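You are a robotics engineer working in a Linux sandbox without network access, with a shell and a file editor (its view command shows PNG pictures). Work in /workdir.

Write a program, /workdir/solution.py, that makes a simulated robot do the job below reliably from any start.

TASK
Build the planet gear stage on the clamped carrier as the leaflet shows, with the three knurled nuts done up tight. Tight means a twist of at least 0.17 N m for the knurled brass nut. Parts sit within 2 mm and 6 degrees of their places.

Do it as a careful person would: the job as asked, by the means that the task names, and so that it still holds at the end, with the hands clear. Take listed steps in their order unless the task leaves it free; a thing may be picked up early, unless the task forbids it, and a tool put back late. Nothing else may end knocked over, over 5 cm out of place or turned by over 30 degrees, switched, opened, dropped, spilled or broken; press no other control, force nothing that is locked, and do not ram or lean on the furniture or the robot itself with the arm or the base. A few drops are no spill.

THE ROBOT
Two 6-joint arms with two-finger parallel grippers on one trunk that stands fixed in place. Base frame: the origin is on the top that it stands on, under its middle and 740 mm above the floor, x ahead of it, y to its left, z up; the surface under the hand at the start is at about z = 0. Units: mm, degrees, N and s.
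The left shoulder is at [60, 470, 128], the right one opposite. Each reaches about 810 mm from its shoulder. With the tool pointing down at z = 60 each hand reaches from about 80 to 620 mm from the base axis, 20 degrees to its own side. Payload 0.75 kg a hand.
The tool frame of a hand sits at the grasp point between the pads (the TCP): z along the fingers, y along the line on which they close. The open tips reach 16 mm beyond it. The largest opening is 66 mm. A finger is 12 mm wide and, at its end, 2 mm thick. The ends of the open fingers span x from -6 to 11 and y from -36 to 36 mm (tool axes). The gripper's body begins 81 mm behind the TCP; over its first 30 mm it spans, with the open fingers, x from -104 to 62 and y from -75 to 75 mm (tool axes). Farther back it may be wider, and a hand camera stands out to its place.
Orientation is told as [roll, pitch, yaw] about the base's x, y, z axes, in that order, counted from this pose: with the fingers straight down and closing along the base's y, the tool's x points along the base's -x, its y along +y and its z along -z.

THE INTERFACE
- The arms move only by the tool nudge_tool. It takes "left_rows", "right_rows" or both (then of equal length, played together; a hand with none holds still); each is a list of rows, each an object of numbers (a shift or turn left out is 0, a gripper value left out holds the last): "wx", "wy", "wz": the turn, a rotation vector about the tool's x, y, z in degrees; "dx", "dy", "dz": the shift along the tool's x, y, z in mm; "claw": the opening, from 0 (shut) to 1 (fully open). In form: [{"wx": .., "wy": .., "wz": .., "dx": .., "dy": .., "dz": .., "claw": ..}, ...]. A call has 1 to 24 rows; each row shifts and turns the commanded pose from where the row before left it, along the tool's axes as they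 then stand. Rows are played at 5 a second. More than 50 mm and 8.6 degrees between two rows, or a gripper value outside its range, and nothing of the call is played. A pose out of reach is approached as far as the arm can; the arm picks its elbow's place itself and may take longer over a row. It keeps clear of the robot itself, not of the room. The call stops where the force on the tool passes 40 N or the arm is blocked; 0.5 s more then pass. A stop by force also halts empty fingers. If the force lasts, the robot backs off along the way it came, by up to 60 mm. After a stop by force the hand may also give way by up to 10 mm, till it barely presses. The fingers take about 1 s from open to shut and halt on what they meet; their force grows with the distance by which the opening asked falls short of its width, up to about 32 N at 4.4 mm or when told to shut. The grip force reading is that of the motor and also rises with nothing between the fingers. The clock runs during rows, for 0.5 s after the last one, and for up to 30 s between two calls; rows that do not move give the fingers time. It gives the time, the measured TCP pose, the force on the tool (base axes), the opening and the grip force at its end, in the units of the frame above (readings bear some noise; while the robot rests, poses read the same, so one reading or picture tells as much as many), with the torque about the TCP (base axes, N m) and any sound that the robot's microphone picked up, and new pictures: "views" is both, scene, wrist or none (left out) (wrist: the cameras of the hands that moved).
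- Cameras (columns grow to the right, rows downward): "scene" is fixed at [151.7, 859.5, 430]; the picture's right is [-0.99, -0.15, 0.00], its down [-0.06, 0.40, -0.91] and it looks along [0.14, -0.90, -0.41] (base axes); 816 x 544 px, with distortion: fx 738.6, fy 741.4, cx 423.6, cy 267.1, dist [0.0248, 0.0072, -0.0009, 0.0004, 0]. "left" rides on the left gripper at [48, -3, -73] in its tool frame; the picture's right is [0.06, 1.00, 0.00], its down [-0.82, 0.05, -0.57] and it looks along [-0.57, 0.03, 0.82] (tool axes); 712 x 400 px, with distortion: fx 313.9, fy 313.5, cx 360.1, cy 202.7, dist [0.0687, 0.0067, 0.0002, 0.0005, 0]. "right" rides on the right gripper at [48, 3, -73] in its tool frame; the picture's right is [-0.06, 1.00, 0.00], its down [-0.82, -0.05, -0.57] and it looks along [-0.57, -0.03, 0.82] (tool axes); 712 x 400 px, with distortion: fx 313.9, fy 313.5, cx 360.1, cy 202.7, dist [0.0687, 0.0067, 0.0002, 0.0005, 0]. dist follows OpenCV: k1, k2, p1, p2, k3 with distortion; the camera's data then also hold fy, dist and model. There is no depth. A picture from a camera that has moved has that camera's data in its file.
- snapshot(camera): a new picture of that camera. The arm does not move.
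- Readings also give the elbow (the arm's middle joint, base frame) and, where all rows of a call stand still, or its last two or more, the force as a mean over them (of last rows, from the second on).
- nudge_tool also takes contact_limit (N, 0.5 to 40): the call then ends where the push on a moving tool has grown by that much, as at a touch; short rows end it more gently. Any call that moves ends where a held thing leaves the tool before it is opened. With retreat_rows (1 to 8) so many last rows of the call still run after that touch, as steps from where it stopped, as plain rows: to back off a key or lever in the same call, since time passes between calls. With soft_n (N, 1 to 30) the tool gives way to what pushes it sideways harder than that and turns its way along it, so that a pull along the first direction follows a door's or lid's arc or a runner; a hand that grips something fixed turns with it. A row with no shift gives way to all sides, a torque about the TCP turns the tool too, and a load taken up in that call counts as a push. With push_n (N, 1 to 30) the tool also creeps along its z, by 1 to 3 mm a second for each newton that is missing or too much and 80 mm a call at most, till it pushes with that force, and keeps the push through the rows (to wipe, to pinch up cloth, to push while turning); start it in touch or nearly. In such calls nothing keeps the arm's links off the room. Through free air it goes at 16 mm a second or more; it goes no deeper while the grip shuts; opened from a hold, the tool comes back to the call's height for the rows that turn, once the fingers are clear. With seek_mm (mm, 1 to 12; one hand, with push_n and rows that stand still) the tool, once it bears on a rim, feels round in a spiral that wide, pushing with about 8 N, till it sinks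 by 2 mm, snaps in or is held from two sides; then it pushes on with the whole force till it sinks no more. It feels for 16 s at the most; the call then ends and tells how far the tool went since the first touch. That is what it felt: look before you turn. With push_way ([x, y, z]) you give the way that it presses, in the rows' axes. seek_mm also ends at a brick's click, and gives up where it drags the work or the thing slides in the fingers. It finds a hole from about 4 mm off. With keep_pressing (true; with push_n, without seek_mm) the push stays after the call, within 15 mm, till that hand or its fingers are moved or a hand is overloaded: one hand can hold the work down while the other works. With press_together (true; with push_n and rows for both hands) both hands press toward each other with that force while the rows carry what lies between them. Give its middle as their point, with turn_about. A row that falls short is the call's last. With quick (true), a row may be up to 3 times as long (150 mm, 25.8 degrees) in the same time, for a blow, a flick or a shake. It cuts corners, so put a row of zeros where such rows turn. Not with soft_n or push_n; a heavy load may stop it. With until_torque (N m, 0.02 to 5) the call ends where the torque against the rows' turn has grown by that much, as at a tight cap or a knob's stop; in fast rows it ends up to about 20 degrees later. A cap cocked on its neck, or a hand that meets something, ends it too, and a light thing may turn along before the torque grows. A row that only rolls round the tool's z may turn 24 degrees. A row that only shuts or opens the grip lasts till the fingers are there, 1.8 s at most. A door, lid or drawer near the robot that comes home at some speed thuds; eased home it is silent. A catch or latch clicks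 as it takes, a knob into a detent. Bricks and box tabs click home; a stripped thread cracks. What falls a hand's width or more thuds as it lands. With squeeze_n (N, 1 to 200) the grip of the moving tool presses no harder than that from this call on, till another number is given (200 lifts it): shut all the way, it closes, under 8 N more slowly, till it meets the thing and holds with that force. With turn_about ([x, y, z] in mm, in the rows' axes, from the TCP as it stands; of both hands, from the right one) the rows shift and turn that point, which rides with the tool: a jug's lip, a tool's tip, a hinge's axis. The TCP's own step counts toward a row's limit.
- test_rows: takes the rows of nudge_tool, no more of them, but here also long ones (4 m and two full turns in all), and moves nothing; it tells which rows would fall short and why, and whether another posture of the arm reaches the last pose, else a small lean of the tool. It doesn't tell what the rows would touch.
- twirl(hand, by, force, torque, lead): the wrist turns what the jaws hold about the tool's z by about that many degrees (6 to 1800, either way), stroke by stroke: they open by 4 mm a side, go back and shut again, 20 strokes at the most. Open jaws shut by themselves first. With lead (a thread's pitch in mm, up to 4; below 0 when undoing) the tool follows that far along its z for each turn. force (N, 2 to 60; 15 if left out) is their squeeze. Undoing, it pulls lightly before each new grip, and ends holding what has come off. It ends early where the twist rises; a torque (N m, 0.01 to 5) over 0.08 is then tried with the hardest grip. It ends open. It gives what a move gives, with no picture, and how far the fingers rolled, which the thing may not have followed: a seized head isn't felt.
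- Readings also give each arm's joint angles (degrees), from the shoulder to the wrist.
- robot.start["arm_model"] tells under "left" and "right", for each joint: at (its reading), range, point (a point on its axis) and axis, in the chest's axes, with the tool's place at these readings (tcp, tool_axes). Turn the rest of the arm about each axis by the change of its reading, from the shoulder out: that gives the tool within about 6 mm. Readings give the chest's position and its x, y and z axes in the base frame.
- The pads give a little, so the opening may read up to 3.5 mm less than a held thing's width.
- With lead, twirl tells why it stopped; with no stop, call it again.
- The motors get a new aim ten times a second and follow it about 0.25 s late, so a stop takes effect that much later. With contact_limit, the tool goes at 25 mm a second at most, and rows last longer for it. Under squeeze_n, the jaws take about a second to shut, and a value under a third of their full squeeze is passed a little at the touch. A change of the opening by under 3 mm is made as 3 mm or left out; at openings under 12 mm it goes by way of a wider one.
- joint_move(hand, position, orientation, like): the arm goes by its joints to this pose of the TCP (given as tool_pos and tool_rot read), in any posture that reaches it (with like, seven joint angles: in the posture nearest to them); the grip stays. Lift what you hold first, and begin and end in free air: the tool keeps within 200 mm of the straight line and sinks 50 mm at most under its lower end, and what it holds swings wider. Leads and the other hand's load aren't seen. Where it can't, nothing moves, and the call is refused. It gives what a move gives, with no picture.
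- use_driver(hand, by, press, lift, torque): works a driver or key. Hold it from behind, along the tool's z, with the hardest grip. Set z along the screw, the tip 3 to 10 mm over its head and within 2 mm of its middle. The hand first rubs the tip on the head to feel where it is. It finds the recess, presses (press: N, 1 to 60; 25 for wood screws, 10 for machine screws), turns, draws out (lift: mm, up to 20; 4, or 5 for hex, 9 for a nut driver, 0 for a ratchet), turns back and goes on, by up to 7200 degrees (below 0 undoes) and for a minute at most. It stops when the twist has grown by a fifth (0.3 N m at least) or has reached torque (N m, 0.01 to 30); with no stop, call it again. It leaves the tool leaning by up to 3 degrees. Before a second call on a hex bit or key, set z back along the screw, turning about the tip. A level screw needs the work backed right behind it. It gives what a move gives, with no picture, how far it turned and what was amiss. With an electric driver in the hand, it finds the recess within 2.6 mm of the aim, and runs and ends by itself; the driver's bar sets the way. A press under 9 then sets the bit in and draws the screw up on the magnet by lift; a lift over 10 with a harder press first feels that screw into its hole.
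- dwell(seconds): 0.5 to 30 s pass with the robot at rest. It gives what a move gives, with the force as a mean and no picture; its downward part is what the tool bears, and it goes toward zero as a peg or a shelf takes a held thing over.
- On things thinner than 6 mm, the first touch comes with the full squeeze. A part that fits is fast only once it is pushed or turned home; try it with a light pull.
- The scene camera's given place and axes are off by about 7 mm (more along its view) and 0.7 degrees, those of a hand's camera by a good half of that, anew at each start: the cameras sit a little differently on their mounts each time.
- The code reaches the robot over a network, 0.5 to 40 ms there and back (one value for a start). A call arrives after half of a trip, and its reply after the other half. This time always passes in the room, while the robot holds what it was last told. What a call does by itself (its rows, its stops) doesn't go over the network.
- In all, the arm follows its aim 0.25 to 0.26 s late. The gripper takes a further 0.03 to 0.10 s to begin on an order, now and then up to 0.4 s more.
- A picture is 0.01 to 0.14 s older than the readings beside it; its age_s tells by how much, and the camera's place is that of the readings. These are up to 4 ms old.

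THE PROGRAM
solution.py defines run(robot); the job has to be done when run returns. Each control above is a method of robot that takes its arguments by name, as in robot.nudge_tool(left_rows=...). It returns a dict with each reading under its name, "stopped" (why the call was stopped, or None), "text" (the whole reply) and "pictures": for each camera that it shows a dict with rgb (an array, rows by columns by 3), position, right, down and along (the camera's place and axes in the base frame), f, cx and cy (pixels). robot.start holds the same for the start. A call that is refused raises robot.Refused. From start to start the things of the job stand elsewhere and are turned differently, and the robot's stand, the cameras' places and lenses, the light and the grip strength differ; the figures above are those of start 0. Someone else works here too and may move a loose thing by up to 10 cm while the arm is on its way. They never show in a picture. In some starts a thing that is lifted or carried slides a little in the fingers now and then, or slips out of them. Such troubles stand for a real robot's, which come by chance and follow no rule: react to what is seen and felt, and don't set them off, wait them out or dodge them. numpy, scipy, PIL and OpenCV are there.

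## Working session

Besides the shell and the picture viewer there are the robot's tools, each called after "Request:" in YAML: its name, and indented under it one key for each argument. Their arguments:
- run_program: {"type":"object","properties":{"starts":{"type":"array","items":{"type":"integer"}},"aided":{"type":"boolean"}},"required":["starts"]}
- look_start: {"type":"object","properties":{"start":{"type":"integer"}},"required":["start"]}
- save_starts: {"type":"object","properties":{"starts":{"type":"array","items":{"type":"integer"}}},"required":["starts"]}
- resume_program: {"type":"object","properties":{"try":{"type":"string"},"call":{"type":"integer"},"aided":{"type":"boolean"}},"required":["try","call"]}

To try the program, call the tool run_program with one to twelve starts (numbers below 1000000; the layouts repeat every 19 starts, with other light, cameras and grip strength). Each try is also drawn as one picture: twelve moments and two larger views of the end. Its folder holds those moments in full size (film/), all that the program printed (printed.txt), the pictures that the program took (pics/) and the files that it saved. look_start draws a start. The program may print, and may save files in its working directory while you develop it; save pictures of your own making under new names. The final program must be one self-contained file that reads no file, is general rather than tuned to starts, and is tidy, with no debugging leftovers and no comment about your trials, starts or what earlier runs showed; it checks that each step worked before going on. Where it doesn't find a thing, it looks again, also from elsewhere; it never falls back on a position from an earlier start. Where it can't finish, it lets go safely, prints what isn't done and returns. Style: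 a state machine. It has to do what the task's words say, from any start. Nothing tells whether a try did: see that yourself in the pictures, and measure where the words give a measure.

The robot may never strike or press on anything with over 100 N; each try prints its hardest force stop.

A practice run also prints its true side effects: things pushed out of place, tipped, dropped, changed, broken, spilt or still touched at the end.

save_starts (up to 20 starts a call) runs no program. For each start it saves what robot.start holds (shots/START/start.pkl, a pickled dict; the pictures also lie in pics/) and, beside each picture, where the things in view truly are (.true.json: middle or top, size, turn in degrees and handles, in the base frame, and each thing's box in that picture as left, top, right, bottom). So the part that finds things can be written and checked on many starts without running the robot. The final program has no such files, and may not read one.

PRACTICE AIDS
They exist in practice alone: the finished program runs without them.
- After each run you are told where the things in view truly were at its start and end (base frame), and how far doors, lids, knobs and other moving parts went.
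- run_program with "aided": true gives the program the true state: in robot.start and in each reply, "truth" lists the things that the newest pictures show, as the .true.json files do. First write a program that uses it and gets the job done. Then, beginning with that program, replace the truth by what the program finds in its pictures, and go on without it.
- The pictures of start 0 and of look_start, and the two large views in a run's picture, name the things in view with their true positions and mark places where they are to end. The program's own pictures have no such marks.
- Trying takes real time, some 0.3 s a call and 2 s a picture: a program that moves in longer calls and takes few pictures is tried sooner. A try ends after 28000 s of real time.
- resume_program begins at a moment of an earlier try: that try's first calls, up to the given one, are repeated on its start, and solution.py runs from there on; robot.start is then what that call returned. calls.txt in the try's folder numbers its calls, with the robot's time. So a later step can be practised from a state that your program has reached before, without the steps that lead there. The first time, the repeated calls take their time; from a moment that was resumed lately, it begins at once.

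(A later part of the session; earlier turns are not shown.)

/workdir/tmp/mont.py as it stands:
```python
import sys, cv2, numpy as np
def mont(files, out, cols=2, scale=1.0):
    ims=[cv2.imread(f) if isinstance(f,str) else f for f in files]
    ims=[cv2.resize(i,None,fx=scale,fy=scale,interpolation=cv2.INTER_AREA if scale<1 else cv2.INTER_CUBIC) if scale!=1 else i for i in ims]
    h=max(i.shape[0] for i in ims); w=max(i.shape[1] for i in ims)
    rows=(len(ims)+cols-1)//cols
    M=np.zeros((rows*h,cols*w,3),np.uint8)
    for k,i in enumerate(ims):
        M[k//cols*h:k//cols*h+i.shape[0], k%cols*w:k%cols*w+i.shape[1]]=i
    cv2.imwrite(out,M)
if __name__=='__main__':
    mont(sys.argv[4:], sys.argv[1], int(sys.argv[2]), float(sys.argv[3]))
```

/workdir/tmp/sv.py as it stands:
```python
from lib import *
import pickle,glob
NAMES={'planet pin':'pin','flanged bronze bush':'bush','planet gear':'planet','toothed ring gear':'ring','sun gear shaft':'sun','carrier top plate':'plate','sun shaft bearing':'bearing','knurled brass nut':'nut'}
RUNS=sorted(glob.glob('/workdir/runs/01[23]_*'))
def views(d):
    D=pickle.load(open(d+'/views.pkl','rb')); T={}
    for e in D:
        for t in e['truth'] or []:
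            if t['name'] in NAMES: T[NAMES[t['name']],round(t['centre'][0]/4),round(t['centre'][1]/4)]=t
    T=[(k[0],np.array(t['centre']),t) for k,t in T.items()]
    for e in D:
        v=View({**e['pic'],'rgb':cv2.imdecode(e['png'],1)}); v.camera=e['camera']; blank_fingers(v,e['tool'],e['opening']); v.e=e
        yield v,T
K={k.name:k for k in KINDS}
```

```bash
cd /workdir; cat src/60_arm.py src/70_plan.py
```

```text
# ---------------------------------------------------------------- one arm

class Blocked(Exception):
    """A move could not be made, or was stopped on its way."""


class Slipped(Exception):
    """The part has left the fingers."""


class Arm:
    """Moves one hand to true poses and looks through its camera."""

    ROW_SHIFT, ROW_TURN, ROW_ROLL, ROWS = 40.0, 7.8, 23.0, 23
    EMPTY = 4.0         # shut fingers that stand wider than this hold something
    LAG = np.array([0.1, 0.0, 0.15, 0.0, -0.2, 0.0])        # by which the joints trail their command in a descent
    PLAY = np.array([0.2, 1.1, 0.8, 0.1, 0.1, 0.1])         # what friction adds to it when they turn back

    def __init__(self, robot, hand, calibration):
        self.robot, self.hand, self.calibration = robot, hand, calibration
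        self.chain = Chain(robot.start, hand)
        self.angles = np.array(robot.start[f'{hand}_joint angles'])[JOINTS]
        self.laden = False
        self.read(robot.start)
        self.resync()
        self.mount, self.mount_score = None, -1.0
        self.find_mount()

    def read(self, reply):
        angles = np.array(reply[f'{self.hand}_joint angles'])[JOINTS]
        self.calibration.travelled(self.hand, angles - self.angles)
        turn = Rotation.from_euler('xyz', reply[f'{self.hand}_tool_rot'], degrees=True).as_matrix()
        self.read_tool = pose(turn @ TOOL_DOWN, reply[f'{self.hand}_tool_pos'])
        self.angles = angles
        self.opening = reply[f'{self.hand}_opening']
        self.force = np.array(reply[f'{self.hand}_wrist_force'])
        self.torque = np.array(reply[f'{self.hand}_wrist_torque'])
        self.picture = reply.get('pictures', {}).get(self.hand)

    def resync(self):
        """After a call that chose its own end, the commanded pose is only about the measured one."""
        self.command, self.lag, self.anchored = self.angles.copy(), self.LAG.copy(), False

    def anchor(self):
        """Makes the commanded pose known again, by a move on the spot."""
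        frame = self.chain.forward(self.command)
        orientation = Rotation.from_matrix(frame[:3, :3] @ TOOL_DOWN.T).as_euler('xyz', degrees=True)
        try:
            self.read(self.robot.joint_move(hand=self.hand, position=frame[:3, 3].tolist(), orientation=orientation.tolist(),
                                            like=np.insert(self.command, 2, 0).tolist()))
        except self.robot.Refused:
            return
        self.lag, self.anchored = self.LAG.copy(), True

    @property
    def error(self):
        return self.calibration.error(self.hand, self.chain, self.angles)

    @property
    def tool(self):
        """The tool's true pose."""
        return self.chain.forward(self.angles + self.error) @ inverse(self.chain.forward(self.angles)) @ self.read_tool

    def joints_for(self, target):
        """The readings at which the tool truly has this pose."""
        angles = self.chain.solve(target)
        angles = angles - self.calibration.error(self.hand, self.chain, angles - self.error)
        if self.chain.margins(angles).min() < -1:
            raise Blocked(f'the {self.hand} hand cannot reach {np.round(target[:3, 3])}')
        return angles

    def margins(self, targets):
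        """About how far each joint stays from its limits at each of many poses."""
        return self.chain.margins(self.chain.solve(targets) - self.error)

    def within_reach(self, target):
        """The pose, drawn towards the shoulder as far as the arm's length calls for."""
        inward = unit((self.chain.shoulder - wrist_of(target)) * (1, 1, 0))
        targets = np.array([shifted(target, inward * by) for by in range(0, 200, 4)])
        return targets[np.argmax(self.margins(targets)[:, 2] > 3)]

    def nudge(self, rows, look=False, **options):
        """Plays rows; tells whether the call ran to its end."""
        if look:
            rows, options = rows + [{}], dict(options, views='wrist')
        reply = self.robot.nudge_tool(**{f'{self.hand}_rows': rows}, **options)
        self.read(reply)
        whole = not reply['stopped'] and not any('out of reach' in key for key in reply)
        if not whole:
            self.resync()
        if self.laden and (self.opening < self.EMPTY or 'left the tool' in str(reply['stopped'])):
            raise Slipped()
        return whole

    def play(self, legs, end, opening=None, look=False, **options):
        """Sends the command through lists of poses, a call for each, to these joint angles."""
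        frame, self.command = self.chain.forward(self.command), end
        for leg in legs:
            rows = [row for a, b in zip([frame] + leg, leg) for row in self.rows(a, b)]
            frame = leg[-1]
            if opening is not None and leg is legs[0]:
                rows[0]['claw'] = float(min(opening / FULL_OPENING, 1))
            for first in range(0, len(rows), self.ROWS):
                last = leg is legs[-1] and first + self.ROWS >= len(rows)
                if not self.nudge(rows[first:first + self.ROWS], look and last, **options):
                    return False
        return True

    @staticmethod
    def rows(a, b):
        """The fewest rows that lead from one pose to another."""
        step = step_between(a, b)
        count = int(max(norm(step[:3]) / 48, norm(step[3:]) / 8.4)) + 1
        frames = [stepped(a, step * share) for share in np.linspace(0, 1, count + 1)]
        steps = [inverse(here) @ there for here, there in zip(frames, frames[1:])]
        return [dict(zip(('dx', 'dy', 'dz', 'wx', 'wy', 'wz'), map(float, np.r_[s[:3, 3], rotvec(s)]))) for s in steps]

    def path(self, start, end, inward, shares):
        """Poses between two sets of joint angles; the wrist goes straight, or by inward nearer to the shoulder."""
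        first, last = self.chain.forward(start), self.chain.forward(end)
        ends = np.array([wrist_of(first), wrist_of(last)]) - self.chain.shoulder
        inner = min(200.0, *np.linalg.norm(ends[:, :2], axis=1))
        frames = []
        for share in shares:
            turn = self.chain.forward(start + share * (end - start))[:3, :3]
            out = (ends[0] + share * (ends[1] - ends[0])) * (1, 1, 0)
            place = self.chain.shoulder + unit(out) * max(norm(out) - inward * np.sin(np.pi * share), inner)
            place += HAND_LENGTH * turn[:, 2]
            frames.append(pose(turn, [*place[:2], first[2, 3] + share * (last[2, 3] - first[2, 3])]))
        return frames

    def legs(self, start, end, pace, inward):
        """The poses of the rows along a path: one eased list for each call."""
        samples = self.path(start, end, inward, np.linspace(0, 1, 13))
        steps = np.array([step_between(a, b) for a, b in zip(samples, samples[1:])])
        length = 12 * max(np.linalg.norm(steps[:, :3], axis=1).max() / pace,
                          np.linalg.norm(steps[:, 3:], axis=1).max() / self.ROW_TURN)
        calls = int(length // 20) + 1
        for count in range(1, self.ROWS):
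            speeds = np.minimum(np.minimum(np.arange(1, count + 1), np.arange(count, 0, -1)), 3) / 3
            if speeds.sum() >= length / calls:
                break
        return [self.path(start, end, inward, (call + np.cumsum(speeds) / speeds.sum()) / calls) for call in range(calls)]

    def go(self, target, pace=ROW_SHIFT, inward=0.0, **options):
        """Moves to a true pose, allowing for the joints' friction; pace is the longest step of a row."""
        goal = self.joints_for(target)
        change = goal - self.angles
        trail = self.lag - self.PLAY * (change < -0.15)
        if not self.play(self.legs(self.angles + trail, goal + trail, pace, inward), goal + trail, **options):
            raise Blocked(f'the {self.hand} arm was stopped on its way')
        telling = np.where(self.PLAY > 0.5, change, abs(change)) > 1
        self.lag = self.lag + 0.6 * np.clip(goal - self.angles, -1.5, 1.5) * telling

    def rise(self, by, pace=25.0, **options):
        """Goes straight up as far as the arm's length allows, and from there on towards the shoulder."""
        targets = np.array([shifted(self.tool, UP * height) for height in np.linspace(0, by, 11)])
        straight = np.cumprod(self.margins(targets)[:, 2] > 3).sum()
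        if 2 < straight < len(targets):
            self.go(targets[straight - 1], pace)
        self.go(self.within_reach(targets[-1]), pace, **options)

    def dip(self, target, rise=0.0, circle=0.0, twist=0.0, about=None, **options):
        """Comes straight down towards a pose, aiming off by the lag that the joints have shown.

        With rise, it first goes up to so far over the pose, so that every joint comes the same way again.
        With circle, it ends in a small round, which shakes what it holds into a hole.
        With twist, it ends in a turn to and fro about the vertical through the point about.
        """
        goal = self.joints_for(target)
        rates = self.chain.rates(goal)
        end, path = goal + self.lag, []
        if rise:
            back = np.array([0.55, 1.9, 0, 0, 0, 0])
            top = self.chain.solve(shifted(self.chain.forward(end), rise * UP))
            path = [self.command - (0, back[1] + 0.5, 0, 0, 0, 0), top - back, top - back, top]
        start = path[-1] if path else self.command
        count = int(np.clip(abs(rates[2] @ (end - start)) / 2.5 + 1, 2, 10))
        path += [start + (end - start) * np.sin(share) for share in np.linspace(0, 1.3, count + 1)[1:-1]] + [end]
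        frames = [self.chain.forward(angles) for angles in path]
        last = frames[-1]
        if circle:
            frames += [shifted(last, np.r_[polar(circle, angle), 0]) for angle in range(0, 420, 60)] + [last]
        if twist:
            frames += [spun(last, twist * share, last[:3, 3] + about - target[:3, 3])
                       for share in (0.5, 1, 0.5, 0, -0.5, -1, -0.5, 0)]
        if not self.play([frames], end, **options):
            raise Blocked(f'the {self.hand} arm was stopped on its way down')

    def learn_lag(self, target, share=0.6):
        """Takes note that the last dip should have ended at this pose."""
        miss = np.linalg.solve(self.chain.rates(self.angles), step_between(self.tool, target))
        self.lag = self.lag + share * np.clip(miss, -2.5, 2.5)

    def roll(self, angle, step=ROW_ROLL, still=0, look=False):
        """Turns the wrist alone, clockwise as the hand sees it, step degrees a row, and then stands still for some rows."""
        count = int(abs(angle) / step) + 2
        speeds = np.minimum(np.minimum(np.arange(1, count + 1), np.arange(count, 0, -1)), 2)
        rows = [{'wz': float(turn)} for turn in angle * speeds / speeds.sum()] + [{}] * still
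        self.command = self.command + (0, 0, 0, 0, 0, angle * self.chain.signs[5])
        if not self.nudge(rows, look):
            raise Blocked(f'the {self.hand} wrist was stopped in its turn')

    @property
    def twist(self):
        """The torque (N m) with which what it holds resists a clockwise turn."""
        return -float(self.torque @ self.read_tool[:3, 2])

    def grip(self, opening, **options):
        self.laden = False
        self.nudge([{'claw': float(min(opening / FULL_OPENING, 1))}], **options)

    def raw_view(self):
        """The picture that came with the last move, or a new one."""
        if self.picture is None:
            self.picture = self.robot.snapshot(camera=self.hand)['pictures'][self.hand]
        return View(self.picture)

    def find_mount(self):
        """Finds how the camera truly sits, from the open fingers in its picture."""
        mount, score = camera_mount(self.raw_view(), self.read_tool, self.opening)
        if score > self.mount_score:
            self.mount, self.mount_score = mount, score

    def view(self):
        view = self.raw_view()
        view.camera = self.tool @ self.mount
        blank_fingers(view, self.tool, self.opening)
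        return view

    def sight(self, view, shape, frame, on_carrier, scatter, least, cover=()):
        """Finds the carrier or the watched part in the view; a fit that scores least tunes the calibration."""
        rates = self.calibration.sensitivity(self.hand, self.chain, self.angles, frame, on_carrier)
        spread = self.calibration.spread(rates, scatter)
        fit = view.find(shape, frame, spread, cover)
        if fit.score >= least:
            seen = inverse(view.camera) @ fit.pose
            self.calibration.update(rates, spread, step_between(frame, fit.pose), fit.info)
            view.camera = self.tool @ self.mount
            fit.pose = view.camera @ seen
        return fit


# ---------------------------------------------------------------- choosing how to hold and move a part

CLEAR = 100.0           # height at which a hand and its load travel
RING_WALL = 46.6
ASKEW = 8.5             # by how much the line on which the fingers close may leave the level in a nut's stroke
LEANS = np.arange(-60, 45, 4)       # about the line on which the fingers close; below 0 the camera's side is low


def grasp(kind, tilt, twist, lean):
    """The tool's pose in the frame of a part that rests with this tilt, as it takes it."""
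    rest = kind.rest(tilt)
    if tilt % 180:
        point = apply(rest, [0, 0, kind.height - kind.hold / 2])
        point[2] = max(point[2] - 7, 1.0)
    else:
        point = np.array([0, RING_WALL * (kind is RING), kind.height - kind.hold])
    turn = rot([0, 0, twist]) @ TOOL_DOWN @ rot([0, lean, 0])
    lowest = 0.0 if kind is NUT and not lean else 3 - 4.5 * np.clip(lean / 30, -1, 1)
    return inverse(rest) @ pose(turn, point - turn @ [lowest, 0, TIP])


def grasps(kind, tilt):
    twists = range(0, 120, 20) if kind.period else (0, 180) if tilt or kind is RING else (0,)
    return np.array([grasp(kind, tilt, twist, lean) for twist in twists for lean in LEANS])


def headings(period, first=0.0):
    return first + np.arange(0, 360, period or 10)


def poses(part, turns):
    return np.array([replace(part, heading=heading).frame for heading in turns])


def roll_allowed(lean):
    """How far a leaning tool may roll each way before its pads sit too askew on an upright nut."""
    return np.degrees(np.arcsin(np.sin(np.radians(ASKEW)) / np.sin(np.radians(lean)))) if lean > ASKEW else 360.0


@dataclass
class Move:
    """A way to take a part and to bring it to its slot, or else to another resting place."""

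    cost: float
    arm: Arm = None
    part: Part = None
    hold: np.ndarray = None     # the tool's pose in the part's frame
    turn: float = 0.0           # the part's turn on the carrier
    rest: Part = None
    span: float = 0.0           # of a stroke, for a nut


class Planner:
    """Weighs the ways in which the arms can hold things; a cost of 1 is a slight drawback."""

    EASE = np.array([6.0, 10, 25, 60, 20, 110])         # each joint is at ease this far from its limits
    WEIGHTS = np.array([1.0, 1, 2, 1, 1, 0.8])
    DETOUR = 3.0                                        # the cost of setting a part down and taking it anew

    def __init__(self, arms, table):
        self.arms, self.table = arms, table
        self.shunned = []       # the arms and poses with which something has failed

    def strain(self, arm, tools, lift):
        """How awkward each pose is for an arm that must come down to it from lift above; infinite if impossible."""
        margins = np.minimum(arm.margins(tools), arm.margins(shifted(tools, lift * UP)))
        cost = np.clip(1 - margins / self.EASE, 0, 1) @ self.WEIGHTS
        high = np.delete(arm.margins(shifted(tools, CLEAR * UP)), 2, axis=-1)
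        for other, tool in self.shunned:
            alike = np.clip(np.einsum('...ij,ij', tools[..., :3, :3], tool[:3, :3]) - 2, 0, 1) ** 5
            cost = cost + 3 * alike * (other is arm) * (np.linalg.norm(tools[..., :3, 3] - tool[:3, 3], axis=-1) < 60)
        return np.where(np.minimum(margins.min(-1), high.min(-1) + 1) > 1.5, cost, np.inf)

    def body_cost(self, tools, relief):
        points = apply_all(shifted(tools, -10 * UP), BODY)
        return np.where(points[..., 2].min(-1) > -7, self.table.crowding(relief, points), np.inf)

    def at_table(self, arm, part, turns, holds, relief):
        """The cost of holding a resting part, for each hold and each heading."""
        tools = poses(part, turns) @ holds[:, None]
        cost = self.strain(arm, tools, 40) + np.where(lean_of(tools) < 61, lean_of(tools) / 25, np.inf)
        tools = tools[np.isfinite(cost)]
        fingers = apply_all(shifted(tools, 2 * UP), finger_points(min(part.span + 20, FULL_OPENING)))
        cost[np.isfinite(cost)] += self.body_cost(tools, relief) + self.table.crowding(relief, fingers)
        return cost

    def at_carrier(self, arm, slot, built, holds, height, relief):
        """The cost of holding a part at a height in its slot, for each hold and each heading."""
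        local = np.array([slot.frame(np.eye(4), height, turn) for turn in headings(slot.kind.period)]) @ holds[:, None]
        tools = self.table.calibration.carrier @ local
        lean = lean_of(tools)
        cost = self.strain(arm, tools, slot.clear - height) + np.where(lean < 41, lean / 8 + ((lean - 14).clip(0) / 7) ** 2, np.inf)
        able = np.isfinite(cost)
        if able.any():
            room = built.gap(apply_all(local[able], finger_points(slot.kind.width + 6))).min(-1)
            short = min(room.max(), 6) - room
            cost[able] += self.body_cost(tools[able], relief) + short.clip(0) / 2 + 2 * np.minimum(short, 1.5 - room).clip(0)
        return cost

    def fetch(self, slot, built, parts, active):
        """The best move that brings one of the parts to the slot, or nearer to that."""
        holds, relief = grasps(slot.kind, 0), self.table.relief()
        placing = {arm: self.at_carrier(arm, slot, built, holds, slot.loose, relief) for arm in self.arms}
        best, picks = Move(np.inf), []
        for part in parts:
            holds, turns, relief = grasps(part.kind, part.tilt), headings(part.period, part.heading), self.table.relief(part)
            for arm in self.arms:
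                picking = self.at_table(arm, part, turns, holds, relief) + 0.3 * (arm is not active)
                ways = [Move(costs.min(), arm, replace(part, heading=turns[costs.argmin()]), hold)
                        for costs, hold in zip(picking, holds)]
                picks.append([way for way in ways if np.isfinite(way.cost)])
                for way, costs in zip(ways, placing[arm] if not part.tilt else ()):
                    if way.cost + costs.min() < best.cost:
                        best = replace(way, cost=way.cost + costs.min(), turn=headings(part.period)[costs.argmin()])
        onward = {arm: cost.min() + self.DETOUR for arm, cost in placing.items()}
        for ways in picks:
            if ways and min(onward.values()) + min(way.cost for way in ways) < best.cost:
                best = min(best, self.shift(ways, onward), key=lambda move: move.cost)
        return best

    def shift(self, ways, onward):
        """The best move to a free spot of the table for a part that one arm holds in one of these ways.

        onward is what it then costs each arm to bring the part from there to its slot.
        """
        arm, part, kind = ways[0].arm, ways[0].part, ways[0].part.kind
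        holds, relief = np.array([way.hold for way in ways]), self.table.relief(part)
        spots = self.table.cells[::4, ::4][self.table.widened(relief, kind.radius + 40)[::4, ::4] < 20]
        over = np.array([pose(TOOL_DOWN, [*spot, 30]) for spot in spots]).reshape(-1, 4, 4)
        ease = {other: self.strain(other, over, 60) for other in self.arms}
        later = np.min([onward[other] + ease[other] for other in self.arms], 0) + np.linalg.norm(spots - part.place, axis=1) / 400
        lying = kind.tilts[1:2]
        askew = 0.4 * np.degrees(np.arctan2(kind.profile[0][0], kind.height / 2))
        best, tried = Move(np.inf), []
        for index in np.argsort(later + ease[arm]):
            if len(tried) == 8:
                break
            if any(norm(spots[index] - spot) < 60 for spot in tried):
                continue
            tried.append(spots[index])
            for tilt in lying if part.tilt == 180 else (0, askew, *lying) if part.tilt else (0,):
                rest, turns = Part(kind, tilt, spots[index]), headings(0)
                cost = self.at_table(arm, rest, turns, holds, relief) + later[index] + 0.5 * (tilt == askew)
                cost += np.array([way.cost for way in ways])[:, None]
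                if tilt in lying:
                    cost += 4 * self.DETOUR + self.at_table(arm, rest, turns, grasp(kind, tilt, 180, -44)[None], relief)
                way, turn = np.unravel_index(cost.argmin(), cost.shape)
                if cost.min() < best.cost:
                    best = replace(ways[way], cost=cost.min(), rest=replace(rest, heading=turns[turn]))
        return best

    def strokes(self, slot, built, active):
        """The best way to turn a nut on its stud by rolling the wrist; its hold is that at a stroke's start."""
        best, turns = Move(np.inf), headings(0)
        holds = np.array([pose(TOOL_DOWN @ rot([0, lean, 0]), UP * (NUT.height - NUT.hold / 2))
                          @ pose(None, [-1, 0, NUT.hold / 2 - TIP]) for lean in LEANS])
        places = np.array([slot.frame(self.table.calibration.carrier, slot.seat, turn) for turn in turns])
        for arm in self.arms:
            for hold, lean, costs in zip(holds, abs(LEANS), self.at_carrier(arm, slot, built, holds, slot.seat, self.table.relief())):
                angles = arm.chain.solve(places @ hold) - arm.error
                back, on = (np.clip(arm.chain.room_to_roll(angles, way) - 4, 1, roll_allowed(lean)) for way in (-1, 1))
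                costs = costs + 300 / (back + on) + 0.5 * (arm is not active)
                at = costs.argmin()
                if costs[at] < best.cost:
                    best = Move(costs[at], arm, None, hold @ upright(0, 0, 0, -back[at]), turns[at], span=back[at] + on[at])
        return best

    def inward(self, arm, target, points):
        """How far the arm should draw in on its way to a pose, for the sake of these points of the hand."""
        def cost(inward):
            tools = np.array(arm.path(arm.angles, arm.joints_for(target), inward, np.linspace(0, 1, 16)))
            past = np.clip(-arm.chain.margins(arm.chain.solve(tools)).min(), 0, 10)
            return self.table.crowding(relief, apply_all(tools, points)).sum() + 3 * past + inward / 100

        relief = self.table.relief()
        return min((0, 70, 150), key=cost)
```

```bash
cd /workdir; cat dev/hooks.py; cat tmp/brief.py; cat tmp/vw.py; ls runs | tail -8
```

```text
import functools,traceback
def wrap_method(cls,name,after):
    f=getattr(cls,name)
    @functools.wraps(f)
    def g(s,*a,**k):
        o=f(s,*a,**k); after(s,o,*a,**k); return o
    setattr(cls,name,g)
def tru(job,near):
    t=truth(job.slot.kind.name,near,25) if job.todo else None
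    return '' if t is None else 'TRUE %s %s t%s y%s'%(np.array(t[0][:2]),t[1],t[2],t[3])
JOB=[None]
def _sight(a,fit,view,shape,frame,on_carrier,scatter,least,cover=()):
    trace('  see','car' if on_carrier else 'part','%.2f n%d'%(fit.score,fit.count),step_between(frame,fit.pose)[[0,1,2,5]],'' if on_carrier else tru(JOB[0],fit.pose[:3,3]))
    if not on_carrier or fit.score<.4: shot('car' if on_carrier else 'part',view,[(shape,fit.pose,cover)])
wrap_method(Arm,'sight',_sight)
def _dip(a,o,target,rise=0,circle=0,twist=0,**k):
    j=JOB[0]; x=''
    if j.held is not None and not j.move.rest: x='h %.1f off %.1f tilt %.1f'%(j.height-j.slot.entry,j.offset,tilt_of(a.tool@j.held))
    trace('  dip','r'*bool(rise)+'c'*bool(circle)+'t'*bool(twist),step_between(target,a.tool)[:3],x,'F',a.force)
wrap_method(Arm,'dip',_dip)
wrap_method(Arm,'grip',lambda a,o,opening,**k: trace('  grip %.0f -> %.1f'%(opening,a.opening)))
wrap_method(Arm,'roll',lambda a,o,angle,*r,**k: trace('  roll %.0f'%angle,'twist %.2f'%a.twist,'open %.1f'%a.opening,'z %.1f'%a.tool[2,3],'F',a.force) if abs(angle)>12 else None)
wrap_method(Job,'judge',lambda j,o,tw: trace('  judge',(tw*100).round().astype(int),len(j.stalls),'moved',(j.arm.tool[:3,3]-j.stroke_start()[:3,3])) if len(tw)>1 else None)
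def _nudge(a,whole,rows,*r,**k):
    if not whole: o=Rec.now.log[-1][2]; trace('  STOP',str(o['stopped'])[:110],[x[:150] for x in o if 'reach' in x])
    if rows==[{}]*3: trace('    twist %.2f'%a.twist,'open %.1f'%a.opening)
wrap_method(Arm,'nudge',_nudge)
_find=View.find; FITS=[]
def _f2(s,*a,**k): o=_find(s,*a,**k); FITS.append((a[0],o)); del FITS[:-4]; return o
View.find=_f2
_held=Job.see_held
def _h2(j,view):
    before=j.held; _held(j,view); trace('  held %.2f/%.2f n%d'%(FITS[-2][1].score,FITS[-1][1].score,FITS[-1][1].count),step_between(before,j.held)); shot('held',view,[(j.move.part.shape,j.arm.tool@j.held@pose(None,UP*j.slot.kind.height/2))])
Job.see_held=_h2
def _placed(j,fit,view,height,leeway):
    trace('  placed %.2f n%d'%(fit.score,fit.count),step_between(j.slot_pose(j.slot.seat),fit.pose),tru(j,fit.pose[:3,3])); shot('placed',view,[(j.slot.kind.shape,fit.pose,[(j.built,j.carrier)])])
wrap_method(Job,'see_placed',_placed)
def _take(t,found,view):
    if t.toppled:
        trace('  found',[(p.kind.name,p.tilt,round(float(p.score),2),p.place.round().tolist()) for p in found if p.kind in t.toppled]); shot('found',view,[(p.shape,p.middle) for p in found])
    a=JOB[0].arm; os.makedirs('vw',exist_ok=True); pickle.dump(dict(camera=view.camera,tool=a.tool,opening=a.opening,truth=Rec.now.last.get('truth'),png=cv2.imencode('.png',view.rgb.astype(np.uint8))[1],pic={k:x for k,x in a.picture.items() if k!='rgb'},carrier=t.calibration.carrier),open('vw/%04d.pkl'%Rec.now.n,'wb')) if t.toppled else None
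wrap_method(Table,'take_in',_take)
wrap_method(Job,'setback',lambda j,o,state,trouble: trace('SETBACK',j.setbacks,trouble,'at',j.arm.tool[:3,3]))
def _fetch(p,m,slot,built,parts,active):
    if m.arm: trace('PLAN',slot.kind.name,m.arm.hand,'cost %.1f'%m.cost,'at',m.part.place,'tilt',m.part.tilt,'score %.2f'%m.part.score,'lean %.0f'%lean_of(m.part.frame@m.hold),'-> %s tilt %.0f lean %.0f'%(m.rest.place,m.rest.tilt,lean_of(m.rest.frame@m.hold)) if m.rest else '')
    else: trace('NOPLAN',slot.kind.name,[(q.place,q.tilt,q.score) for q in parts])
wrap_method(Planner,'fetch',_fetch)
wrap_method(Planner,'strokes',lambda p,m,*a: trace('STROKES',m.arm and m.arm.hand,m.cost,m.span,m.arm and lean_of(m.hold)))
_step=Job.step
def _s2(j):
    if j.state in (State.CHOOSE,State.CARRY,State.REACH_NUT,State.LOST,State.SET_DOWN,State.CHECK): dump(j,'ck_%d.pkl'%Rec.now.n); Rec.now.save()
    trace('STATE',j.state.name,16-len(j.todo)); _step(j)
Job.step=_s2
def run(robot):
    r=Rec(robot)
    try:
        if 'arm_model' not in robot.start or robot.start['t']>0:
            name,n=open('/workdir/dev/resume.txt').read().split(); job=undump(f'/workdir/runs/{name}/ck_{n}.pkl'); r.n=int(n)
            for a in job.arms: a.read(robot.start)
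        else: job=Job(r)
        JOB[0]=job; globals().get('prepare',lambda job:None)(job); job.run(); trace('END',len(job.todo),job.trouble)
    except Exception:
        trace(traceback.format_exc()); print('CRASH')
    finally:
        r.save(); print(round(time.time()-r.t0),round(r.t))
import sys,re
# compact view of an e5 trace: brief.py run from to
L=open(f'/workdir/runs/{sys.argv[1]}/out.txt').read().split('\n'); a,b=int(sys.argv[2]),int(sys.argv[3]); pat=sys.argv[4] if len(sys.argv)>4 else '.'
n=0
for l in L:
    m=re.match(r'(\d+) \d+s (.*)',l)
    if m: n=int(m[1]); l=m[1]+' '+m[2]
    if a<=n<=b and re.search(pat,l): print(re.sub(r'\[ ','[',re.sub(r' +',' ',l)).replace('np.int64','').replace('.0,',',').replace('.0]',']')[:230])
from sv import *
def vw(run,n):
    e=pickle.load(open(f'/workdir/runs/{run}/vw/{n:04d}.pkl','rb'))
    v=View({**e['pic'],'rgb':cv2.imdecode(e['png'],1)}); v.camera=e['camera']; blank_fingers(v,e['tool'],e['opening']); v.e=e
    return v
def maskpic(v):
    im=v.rgb[...,::-1].copy(); m=im*0.5; m[v.marked]=(255,255,255); m[v.warm]=(0,0,255); m[~v.free]=0
    return np.hstack([im,m]).astype(np.uint8)
015_start103
015_start96
016_start103
017_start103
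018_start114
018_start117
018_start121
018_start123
```

```bash
cd /workdir; python tmp/brief.py $(ls -d runs/018*117) 25 56 2>&1 | cut -c1-220
```

```text
Traceback (most recent call last):
  File "/workdir/tmp/brief.py", line 3, in <module>
    L=open(f'/workdir/runs/{sys.argv[1]}/out.txt').read().split('\n'); a,b=int(sys.argv[2]),int(sys.argv[3]); pat=sys.argv[4] if len(sys.argv)>4 else '.'
      ~~~~^^^^^^^^^^^^^^^^^^^^^^^^^^^^^^^^^^^^^^^^
FileNotFoundError: [Errno 2] No such file or directory: '/workdir/runs/runs/018_start117/out.txt'
```

```bash
cd /workdir; python tmp/brief.py 018_start117 20 70 2>&1 | cut -c1-200; sed -n 40,56p runs/018_start117/calls.txt | cut -c1-200
```

```text
31 STATE CHOOSE 8
31 PLAN pin right cost 0.8 at [456.8 -56.2] tilt 0 score 3.39 lean 4 
31 STATE APPROACH 8
32 see part 0.50 n62 [0. 0.1 -0. 0. ] TRUE [455. -56.] [0, 39] t0 y33.0
33 see part 0.58 n103 [-1. 0.6 0. 0. ] TRUE [455. -56.] [0, 39] t0 y33.0
33 STATE GRASP 8
34 dip [-0.2 0.1 0.5] F [0. 0.8 3.3]
34 see part 0.47 n121 [-0.2 0.4 -0.1 -0. ] TRUE [455. -56.] [0, 39] t0 y33.0
35 grip 0 -> 8.4
36 held 0.68/0.69 n54 [0.1 0.1 -0. -0.2 -0.2 0. ]
36 STATE CARRY 8
37 DROPPED pin [428.6 -70. 126. ]
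37 SETBACK 1 it slipped from the fingers at [428.6 -70. 126. ]
37 STATE LOST 8
38 grip 0 -> 0.0
38 STATE SEARCH 8
38 STATE CHOOSE 8
38 PLAN pin left cost 3.8 at [369.2 72.8] tilt 0 score 1.91 lean 0 -> [248. 48.] tilt 0 lean 0
38 STATE APPROACH 8
40 found [('pin', 0, 0.47, [368, 69])]
40 truly [([474, -38, 5], 90)]
40 see part 0.43 n63 [-0.2 0.3 -0. 0. ] TRUE [367. 71.] [0, 39] t0 y-46.0
41 see part 0.53 n106 [-0.1 -0.6 -0.2 -0. ] TRUE [367. 71.] [0, 39] t0 y-46.0
41 STATE GRASP 8
42 dip [-1. 1.6 -2.4] F [0.4 -0.8 3.5]
42 see part 0.48 n131 [0.1 0.1 -0.1 -0. ] TRUE [367. 71.] [0, 39] t0 y-46.0
43 grip 0 -> 8.8
44 held 0.52/0.56 n45 [-0.6 0.1 -0.3 -0.4 -0.8 -0. ]
44 STATE SET_DOWN 8
46 held 0.68/0.74 n43 [0.4 0.4 -0.1 -0.7 0.5 -0. ]
47 dip [-2.4 -0.3 1. ] F [1. -1.2 7.1]
48 grip 27 -> 26.6
49 SETBACK 2 it slipped from the fingers at [245.2 44.3 72.7]
49 STATE CHOOSE 8
49 PLAN pin left cost 4.3 at [434.6 235.5] tilt 0 score 1.16 lean 0 -> [216. -16.] tilt 0 lean 0
49 STATE APPROACH 8
51 found [('pin', 90, 0.61, [386, -35]), ('pin', 90, 0.61, [479, -30]), ('pin', 0, 0.57, [436, 233])]
51 truly [([474, -38, 5], 90)]
51 SETBACK 3 it was not where it had been seen at [431.5 231.5 154. ]
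51 STATE SEARCH 8
51 STATE CHOOSE 8
51 PLAN pin right cost 0.3 at [245.6 47.7] tilt 0 score 1.00 lean 0 
51 STATE APPROACH 8
53 found [('pin', 0, 0.65, [434, 237]), ('pin', 0, 0.65, [246, 51]), ('pin', 90, 0.47, [466, 266])]
53 truly [([474, -38, 5], 90)]
53 see part 0.54 n62 [0.1 -0.3 -0. -0. ] TRUE [244. 51.] [0, 39] t0 y-178.0
54 see part 0.51 n106 [-0.5 -0.5 0.2 -0. ] TRUE [244. 51.] [0, 39] t0 y-178.0
54 STATE GRASP 8
55 dip [-1.7 -1.6 -3.8] F [-3.7 -10. 1. ]
55 see part 0.46 n126 [-0.4 0.2 0.2 0. ] TRUE [244. 51.] [0, 39] t0 y-178.0
56 dip r [0.5 2. 2.1] F [0.3 -0.3 3.3]
57 dip r [-0.2 -0.9 -2.2] F [1.4 3.2 2.1]
58 grip 0 -> 8.8
59 held 0.69/0.77 n45 [0.6 -0.4 -2.4 0.8 -0.7 0.1]
59 STATE CARRY 8
60 see car 0.63 n395 [0.2 0. -0.1 -0. ] 
60 held 0.74/0.79 n43 [-0.1 -0.1 0.2 -0. 0. 0. ]
61 see car 0.63 n398 [0. 0.1 -0.1 0. ] 
61 held 0.68/0.76 n44 [-0. 0. 0.2 -0. 0.1 -0. ]
61 STATE INSERT 8
62 dip r [0.2 0.2 3. ] h 7.0 off 0.3 tilt 0.1 F [-1.4 -2.4 3.3]
62 see car 0.65 n417 [-0.2 0. -0.3 -0. ] 
62 held 0.74/0.77 n44 [-0.1 0.1 0.1 -0.1 -0.1 -0. ]
63 dip [-0.6 -0.1 2. ] h -3.0 off 0.4 tilt 0.3 F [1.5 0.3 3.2]
63 STATE LOWER 8
64 dip [-0.4 0.1 0.3] h -9.7 off 0.5 tilt 0.2 F [-3.5 -4.5 -0.4]
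65 dip [-0.4 0.1 -0.1] h -9.8 off 0.5 tilt 0.2 F [-1.6 -3.1 1.5]
66 grip 16 -> 15.7
66 STATE CHECK 8
67 see car 0.62 n434 [0. -0.1 0.1 -0. ] 
67 placed 0.66 n50 [-0.2 -0.1 -0. -0.1 0.1 -0. ] TRUE [362. -125.] [12, 51] t0 y-115.0
67 placed 0.58 n57 [-0.3 -0.5 5.2 1.2 -0.2 -0. ] TRUE [362. -125.] [12, 51] t0 y-115.0
67 STATE CHOOSE 9
67 PLAN bush right cost 7.8 at [528.7 -4.5] tilt 0 score 2.08 lean 32 -> [344. -272.] tilt 0 lean 32
67 STATE APPROACH 9
68 found [('pin', 90, 0.54, [477, -34]), ('pin', 90, 0.35, [357, -29])]
68 truly []
68 see part 0.73 n91 [0.1 -0.1 -0. 0. ] TRUE [526. -8.] [0, 19] t0 y-39.0
69 see part 0.77 n134 [-0.2 -0.1 -0.1 0. ] TRUE [526. -8.] [0, 19] t0 y-39.0
69 STATE GRASP 9
70 dip [-0.8 2.5 0.7] F [0.7 2. 2.6]
70 see part 0.75 n192 [-0.1 -0.1 0. -0. ] TRUE [526. -8.] [0, 19] t0 y-39.0
40 132.6 s nudge_tool
41 135.1 s nudge_tool
42 137.9 s nudge_tool
43 139.1 s nudge_tool
44 141.2 s nudge_tool
45 145.9 s nudge_tool
46 147.9 s nudge_tool
47 150.5 s nudge_tool
48 152.3 s nudge_tool
49 153.8 s nudge_tool
50 155.3 s nudge_tool
51 157.8 s nudge_tool
52 162.6 s nudge_tool
53 166.6 s nudge_tool
54 170.1 s nudge_tool
55 172.9 s nudge_tool
56 175.2 s nudge_tool
```

```bash
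cd /workdir; cat tmp/lib.py | head -60; cat tmp/sv.py; for r in 018_start114 018_start117 018_start121 018_start123; do ls runs/$r/vw | wc -l; done; cat src/20_edges.py
```

```text
import glob,sys
for _f in sorted(glob.glob('/workdir/src/[0-9]*.py')): exec(compile(open(_f).read(),_f,'exec'))
from lg import load
from mont import mont
np.set_printoptions(precision=2,suppress=True,linewidth=200)
def overlay(view,items,box=None,zoom=3,gam=.8):
    """items: (shape,frame,cover)"""
    pts=[]
    for it in items:
        p,t,w=view.edges(*it)
        if len(p)==0: pts.append((np.zeros((0,2)),[])); continue
        off,tr,_=view.match(it[1],p,t,w,1.5); pts.append((view.project(apply(it[1],p)),tr/w))
    if box is None:
        a=np.vstack([p for p,_ in pts]); box=np.r_[a.min(0)-8,a.max(0)+8]
    u0,v0,u1,v1=box
    if zoom>20: zoom=zoom/max(u1-u0,v1-v0)
    M=np.array([[zoom,0,-u0*zoom],[0,zoom,-v0*zoom]],float)
    im=cv2.warpAffine(view.rgb[...,::-1].copy(),M,(int((u1-u0)*zoom),int((v1-v0)*zoom)),flags=cv2.INTER_CUBIC)
    im=(255*(np.clip(im,0,255)/255)**gam).astype(np.uint8)
    for p,tr in pts:
        for (u,v),t in zip(p,tr): cv2.circle(im,(int((u-u0)*zoom*16),int((v-v0)*zoom*16)),14,(0,255,0) if t>.4 else (0,0,255),-1,cv2.LINE_AA,4)
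    return im
from lib import *
import pickle,glob
NAMES={'planet pin':'pin','flanged bronze bush':'bush','planet gear':'planet','toothed ring gear':'ring','sun gear shaft':'sun','carrier top plate':'plate','sun shaft bearing':'bearing','knurled brass nut':'nut'}
RUNS=sorted(glob.glob('/workdir/runs/01[23]_*'))
def views(d):
    D=pickle.load(open(d+'/views.pkl','rb')); T={}
    for e in D:
        for t in e['truth'] or []:
            if t['name'] in NAMES: T[NAMES[t['name']],round(t['centre'][0]/4),round(t['centre'][1]/4)]=t
    T=[(k[0],np.array(t['centre']),t) for k,t in T.items()]
    for e in D:
        v=View({**e['pic'],'rgb':cv2.imdecode(e['png'],1)}); v.camera=e['camera']; blank_fingers(v,e['tool'],e['opening']); v.e=e
        yield v,T
K={k.name:k for k in KINDS}
12
24
20
48
# ---------------------------------------------------------------- pictures and edge fitting

class Shape:
    """Edges of a thing in its own frame, and the upright tubes that make it opaque.

    rims: (x, y, radius, z, arc, weight), where arc says which half shows as an edge.
    sides: (x, y, radius, z0, z1, weight), the outlines of upright cylinders.
    lines: (from, to, facing, weight), seen only from the side that facing points to.
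    tubes: (x, y, inner radius, outer radius, z0, z1).
    """

    ALL, NEAR, FAR = 0, 1, -1

    def __init__(self, rims=(), sides=(), lines=(), tubes=()):
        self.rims, self.sides, self.lines = list(rims), list(sides), list(lines)
        self.tubes = np.array(list(tubes), float).reshape(-1, 6)

    def moved(self, x, y, z, yaw=0.0):
        frame = upright(x, y, z, yaw)

        def xy(item):
            return tuple(apply(frame, [item[0], item[1], 0])[:2])

        return Shape([(*xy(r), r[2], r[3] + z, *r[4:]) for r in self.rims],
                     [(*xy(s), s[2], s[3] + z, s[4] + z, s[5]) for s in self.sides],
                     [(apply(frame, a), apply(frame, b), frame[:3, :3] @ n, w) for a, b, n, w in self.lines],
                     [(*xy(t), t[2], t[3], t[4] + z, t[5] + z) for t in self.tubes])

    def __add__(self, other):
        return Shape(self.rims + other.rims, self.sides + other.sides, self.lines + other.lines,
                     np.vstack([self.tubes, other.tubes]))

    def samples(self, eye, spacing):
        """Points, tangents and weights along the edges, for a camera at eye."""
        out = []
        for x, y, radius, z, arc, weight in self.rims:
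            angles = np.linspace(0, 2 * np.pi, max(12, int(6.3 * radius / spacing)), endpoint=False)
            outward = np.c_[np.cos(angles), np.sin(angles), 0 * angles]
            if arc:
                outward = outward[arc * outward[:, :2] @ unit(eye[:2] - (x, y)) > -0.1]
            out.append((outward * radius + (x, y, z), np.cross(UP, outward), weight))
        lines = [(a, b, weight) for a, b, facing, weight in self.lines if np.dot(facing, eye - a) >= 0]
        for x, y, radius, z0, z1, weight in self.sides:
            away = eye[:2] - (x, y)
            if norm(away) > 1.2 * radius:
                half = np.degrees(np.arccos(radius / norm(away)))
                for sign in (-1, 1):
                    foot = polar(radius, bearing_of(away) + sign * half) + (x, y)
                    lines.append(((*foot, z0), (*foot, z1), weight))
        for a, b, weight in lines:
            along = np.subtract(b, a)
            count = max(2, int(norm(along) / spacing))
            shares = (np.arange(count)[:, None] + 0.5) / count
            out.append((a + shares * along, np.tile(unit(along), (count, 1)), weight))
        return (np.vstack([o[0] for o in out]), np.vstack([o[1] for o in out]),
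                np.concatenate([np.full(len(o[0]), float(o[2])) for o in out]))

    def hides(self, points, eye, margin=-0.25):
        """Which of the points lie behind a tube, grown by margin, for a camera at eye."""
        hidden = np.zeros(len(points), bool)
        ray = eye - points
        rise = np.where(abs(ray[:, 2]) < 1e-6, 1e-6, ray[:, 2])
        flat = (ray[:, :2] ** 2).sum(1) + 1e-9
        for x, y, inner, outer, z0, z1 in self.tubes:
            a, b = (z0 - margin - points[:, 2]) / rise, (z1 + margin - points[:, 2]) / rise
            enter, leave = np.maximum(np.minimum(a, b), 0), np.minimum(np.maximum(a, b), 1)
            start = points[:, :2] - (x, y)
            closest = np.clip(-(start * ray[:, :2]).sum(1) / flat, enter, leave)
            near, first, last = (np.linalg.norm(start + t[:, None] * ray[:, :2], axis=1)
                                 for t in (closest, enter, leave))
            hidden |= (leave > enter) & (near < outer + margin) & (np.maximum(first, last) > inner - margin)
        return hidden

    def gap(self, points):
        """How near each point comes to a tube."""
        gap = np.full(points.shape[:-1], np.inf)
        for x, y, inner, outer, z0, z1 in self.tubes:
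            radius = np.hypot(points[..., 0] - x, points[..., 1] - y)
            aside = np.maximum(radius - outer, inner - radius) if inner else radius - outer
            over = np.maximum(points[..., 2] - z1, z0 - points[..., 2])
            gap = np.minimum(gap, np.hypot(aside.clip(0), over.clip(0)) + np.minimum(np.maximum(aside, over), 0))
        return gap


@dataclass
class Fit:
    pose: np.ndarray
    score: float          # share of the visible edge points that lie on an edge of the picture
    count: int            # number of visible edge points
    info: np.ndarray      # what the edges alone tell about a step of the pose


class View:
    """A picture, the pose of its camera, and the pixels that the fingers leave free."""

    def __init__(self, picture):
        self.rgb = picture['rgb'].astype(np.float32)
        self.focal = np.array([picture['f'], picture.get('fy', picture['f'])])
        self.centre = np.array([picture['cx'], picture['cy']])
        self.dist = np.array(picture.get('dist', np.zeros(5)), float)
        axes = np.array([picture['right'], picture['down'], picture['along']]).T
        self.camera = pose(Rotation.from_matrix(axes).as_matrix(), picture['position'])
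        self.free = np.ones(self.rgb.shape[:2], bool)
        self.smooth = cv2.GaussianBlur(self.rgb, (0, 0), 0.7)

    @property
    def eye(self):
        return self.camera[:3, 3]

    def project(self, points):
        local = apply(inverse(self.camera), points)
        flat = local[..., :2] / np.maximum(local[..., 2:], 1.0)
        x, y = flat[..., 0], flat[..., 1]
        r2 = np.minimum(x * x + y * y, 4.0)
        k1, k2, p1, p2, k3 = self.dist
        gain = 1 + r2 * (k1 + r2 * (k2 + r2 * k3))
        bent = np.stack([x * gain + 2 * p1 * x * y + p2 * (r2 + 2 * x * x),
                         y * gain + 2 * p2 * x * y + p1 * (r2 + 2 * y * y)], -1)
        return bent * self.focal + self.centre

    def rays(self, pixels):
        lens = np.array([[self.focal[0], 0, self.centre[0]], [0, self.focal[1], self.centre[1]], [0, 0, 1]])
        flat = cv2.undistortPoints(np.array(pixels, float).reshape(-1, 1, 2), lens, self.dist).reshape(-1, 2)
        return np.c_[flat, np.ones(len(flat))] @ self.camera[:3, :3].T

    def on_level(self, pixels, z):
        """Where the rays through the pixels meet the level z."""
        rays = self.rays(pixels)
        return self.eye + rays * ((z - self.eye[2]) / np.minimum(rays[:, 2:], -0.05))

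    def shows(self, pixels, border=3):
        height, width = self.free.shape
        u, v = np.round(pixels).astype(int).T
        inside = (u >= border) & (u < width - border) & (v >= border) & (v < height - border)
        return inside & self.free[np.clip(v, 0, height - 1), np.clip(u, 0, width - 1)]

    def edges(self, shape, frame, cover=(), pitch=3.0):
        """The shape's visible edge points, their tangents and weights, about pitch pixels apart.

        cover lists the (shape, pose) pairs of other things that may be in the way.
        """
        eye = apply(inverse(frame), self.eye)
        points, tangents, weights = shape.samples(eye, pitch * norm(eye) / self.focal[0])
        world = apply(frame, points)
        keep = self.shows(self.project(world))
        keep[keep] = ~shape.hides(points[keep], eye)
        for other, other_frame in cover:
            back = inverse(other_frame)
            keep[keep] = ~other.hides(apply(back, world[keep]), apply(back, self.eye), 0.7)
        return points[keep], tangents[keep], weights[keep]

    def normals(self, frame, points, tangents):
        """The pixels of edge points and the edges' normals there."""
        pixels = self.project(apply(frame, points))
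        along = unit(self.project(apply(frame, points + 0.1 * tangents)) - pixels)
        return pixels, along[:, ::-1] * (1, -1)

    def nearest_edges(self, pixels, normals, reach):
        """Offset along each normal to the likeliest edge within reach, and that edge's contrast."""
        offsets = np.arange(-np.ceil(reach) - 1, np.ceil(reach) + 1.1, 0.5)
        grid = (pixels[:, None] + offsets[:, None] * normals[:, None]).astype(np.float32)
        aside = (0.8 * normals[:, None, ::-1] * (1, -1)).astype(np.float32)
        profile = sum(cv2.remap(self.smooth, grid + side * aside, None, cv2.INTER_CUBIC,
                                borderMode=cv2.BORDER_REPLICATE) for side in (-1, 1)) / 2
        slope = np.linalg.norm(profile[:, 2:] - profile[:, :-2], axis=2)
        before, here, after = slope[:, :-2], slope[:, 1:-1], slope[:, 2:]
        contrast = here / (profile[:, 2:-2].mean(2) + 40)
        merit = np.sqrt(contrast) * np.exp(-(offsets[2:-2] / reach) ** 2) * (here >= before) * (here > after)
        at = np.arange(len(pixels)), merit.argmax(1)
        fine = 0.25 * (before[at] - after[at]) / np.minimum(before[at] - 2 * here[at] + after[at], -1e-6)
        return offsets[2:-2][at[1]] + np.clip(fine, -0.25, 0.25), contrast[at] * (merit[at] > 0)

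    def match(self, frame, points, tangents, weights, reach):
        """Offsets to the picture's edges, their robust weights, and their rates of change with a step."""
        pixels, normals = self.normals(frame, points, tangents)
        offsets, contrast = self.nearest_edges(pixels, normals, reach)
        trust = weights * np.clip(contrast / 0.08 - 0.25, 0, 1) / (1 + (offsets / (0.4 * reach)) ** 2) ** 2
        world = apply(frame, points)
        shift = np.stack([((self.project(world + 0.1 * axis) - pixels) * normals).sum(1) * 10
                          for axis in np.eye(3)], 1)
        return offsets, trust, np.c_[shift, np.radians(np.cross(world - frame[:3, 3], shift))]

    def fit(self, shape, frame, spread, cover=(), reaches=(4, 3, 2, 1.5, 1.5), prior=None):
        """Pose of the shape that lays its edges on the picture's, starting at frame.

        spread gives how far the pose may lie from the prior (frame, if left out): six standard
        deviations or their covariance.
        """
        prior = frame if prior is None else prior
        spread = np.asarray(spread, float)
        stiffness = np.linalg.inv(spread if spread.ndim == 2 else np.diag(spread ** 2))
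        for reach in reaches:
            points, tangents, weights = self.edges(shape, frame, cover)
            if len(points) < 8:
                return Fit(frame, 0.0, len(points), np.zeros((6, 6)))
            for _ in range(2):
                offsets, trust, rates = self.match(frame, points, tangents, weights, reach)
                weighted = rates.T * trust * (1.5 / reach) ** 2
                info = weighted @ rates
                pull = weighted @ offsets + stiffness @ step_between(frame, prior)
                frame = stepped(frame, np.linalg.solve(info + stiffness, pull))
        return Fit(frame, float(trust.sum() / weights.sum()), len(points), info)

    def find(self, shape, frame, spread, cover=()):
        """Like fit, for a shape that may lie many pixels from where frame puts it."""
        sight = unit(frame[:3, 3] - self.eye)
        deep = np.sqrt(sight @ spread[:3, :3] @ sight)
        radius = 2 + 3 * np.sqrt(np.linalg.eigvalsh(spread[:3, :3])[-1])
        starts = [self.search(shape, shifted(frame, depth * sight), radius, cover)
                  for depth in ((-1.3 * deep, 0, 1.3 * deep) if deep > 4 else (0,))]
        if abs(self.project(starts[0][:3, 3]) - self.project(frame[:3, 3])).max() > 2:
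            starts.append(frame)
        reaches = (9, 7, 5, 4, 3, 2, 2) if radius > 12 else (5, 3, 2, 2)
        return max((self.fit(shape, start, spread, cover, reaches, frame) for start in starts),
                   key=lambda fit: fit.score)

    def search(self, shape, frame, radius, cover=()):
        """The frame, shifted across the line of sight by up to radius mm to where its edges fit best."""
        points, tangents, weights = self.edges(shape, frame, cover, pitch=4.0)
        if len(points) < 8:
            return frame
        middle = apply(frame, points.mean(0))
        depth = (middle - self.eye) @ self.camera[:3, 2]
        span = int(np.ceil(radius * self.focal[0] / depth))
        pixels, normals = self.normals(frame, points, tangents)
        ways = np.round(bearing_of(normals.T) / 22.5).astype(int) % 8
        maps = np.pad(self.edge_maps, ((0, 0), (span, span), (span, span)), constant_values=0.15)
        votes = np.zeros((2 * span + 1, 2 * span + 1), np.float32)
        for (u, v), way, weight in zip(np.round(pixels).astype(int), ways, weights):
            votes += weight * maps[way, v:v + 2 * span + 1, u:u + 2 * span + 1]
        best = np.array(np.unravel_index(votes.argmax(), votes.shape))[::-1] - span
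        return shifted(frame, self.eye + depth * self.rays(self.project(middle) + best)[0] - middle)

    @cached_property
    def edge_maps(self):
        """For eight directions, how clearly each pixel lies on an edge across that direction."""
        image = cv2.GaussianBlur(self.rgb, (0, 0), 1.2)
        light = image.mean(2, keepdims=True) + 40
        gx, gy = (cv2.Sobel(image, -1, *order, scale=0.125) / light for order in ((1, 0), (0, 1)))
        xx, xy, yy = (gx * gx).sum(2), (gx * gy).sum(2), (gy * gy).sum(2)
        total = xx + yy + 1e-9
        strength = np.clip(np.sqrt(total) / 0.08 - 0.15, 0, 1)
        maps = []
        for way in range(8):
            c, s = polar(1, 22.5 * way).astype(np.float32)
            maps.append(np.where(self.free, strength * ((c * c * xx + 2 * c * s * xy + s * s * yy) / total) ** 3, 0.15))
        return np.array(maps, np.float32)

    @cached_property
    def cast(self):
        """Redness, blueness and brightness (logarithms), each counted from that of the green table."""
        logs = np.log(cv2.GaussianBlur(self.rgb, (0, 0), 1.0) + 4)
        cast = np.dstack([logs[..., 0] - logs[..., 1], logs[..., 2] - logs[..., 1], logs[..., 1]])
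        green = (cast[..., 0] < -0.18) & (cast[..., 1] < 0.05) & (cast[..., 2] > 4.0) & self.free
        return cast - np.median(cast[green] if green.sum() > 500 else cast.reshape(-1, 3), axis=0)

    @cached_property
    def tint(self):
        """The same, counted from the table nearby, which takes out soft shadows."""
        rough = cv2.morphologyEx(self.cast[..., 2], cv2.MORPH_GRADIENT, np.ones((11, 11))) > 0.2
        plain = ((abs(self.cast) < (0.12, 0.12, 0.8)).all(2) & ~rough & self.free).astype(np.float32)
        return self.cast - cv2.blur(self.cast * plain[..., None], (61, 61)) / (cv2.blur(plain, (61, 61))[..., None] + 0.005)

    @cached_property
    def warm(self):
        """The pixels that are redder than the table, as bare metal is."""
        return self.tint[..., 0] > 0.12

    @cached_property
    def marked(self):
        """The pixels that don't show the table."""
        return self.warm | (abs(self.tint[..., 1]) > 0.2) | (abs(self.tint[..., 2]) > 0.3)


def filled(pieces, size):
    """The mask of an outline, given by the pixels of each of its convex pieces."""
    mask = np.zeros(size, np.uint8)
    for pixels in pieces:
        cv2.fillConvexPoly(mask, cv2.convexHull(np.round(pixels * 8).astype(np.int32)), 1, shift=3)
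    return mask > 0


def grown(mask, pixels):
    disc = cv2.getStructuringElement(cv2.MORPH_ELLIPSE, (2 * pixels + 1, 2 * pixels + 1))
    return cv2.dilate(mask.astype(np.uint8), disc) > 0
```

```bash
cd /workdir; rm -f tmp/a.png; python -c "
import cv2,numpy as np
r='runs/018_start117/ov/'
a=[cv2.resize(cv2.imread(r+n),None,fx=.7,fy=.7,interpolation=cv2.INTER_AREA) for n in ('0051_found.jpg','0053_found.jpg')]
cv2.imwrite('tmp/a.png',np.vstack(a))"
```

```text
(no output)
```

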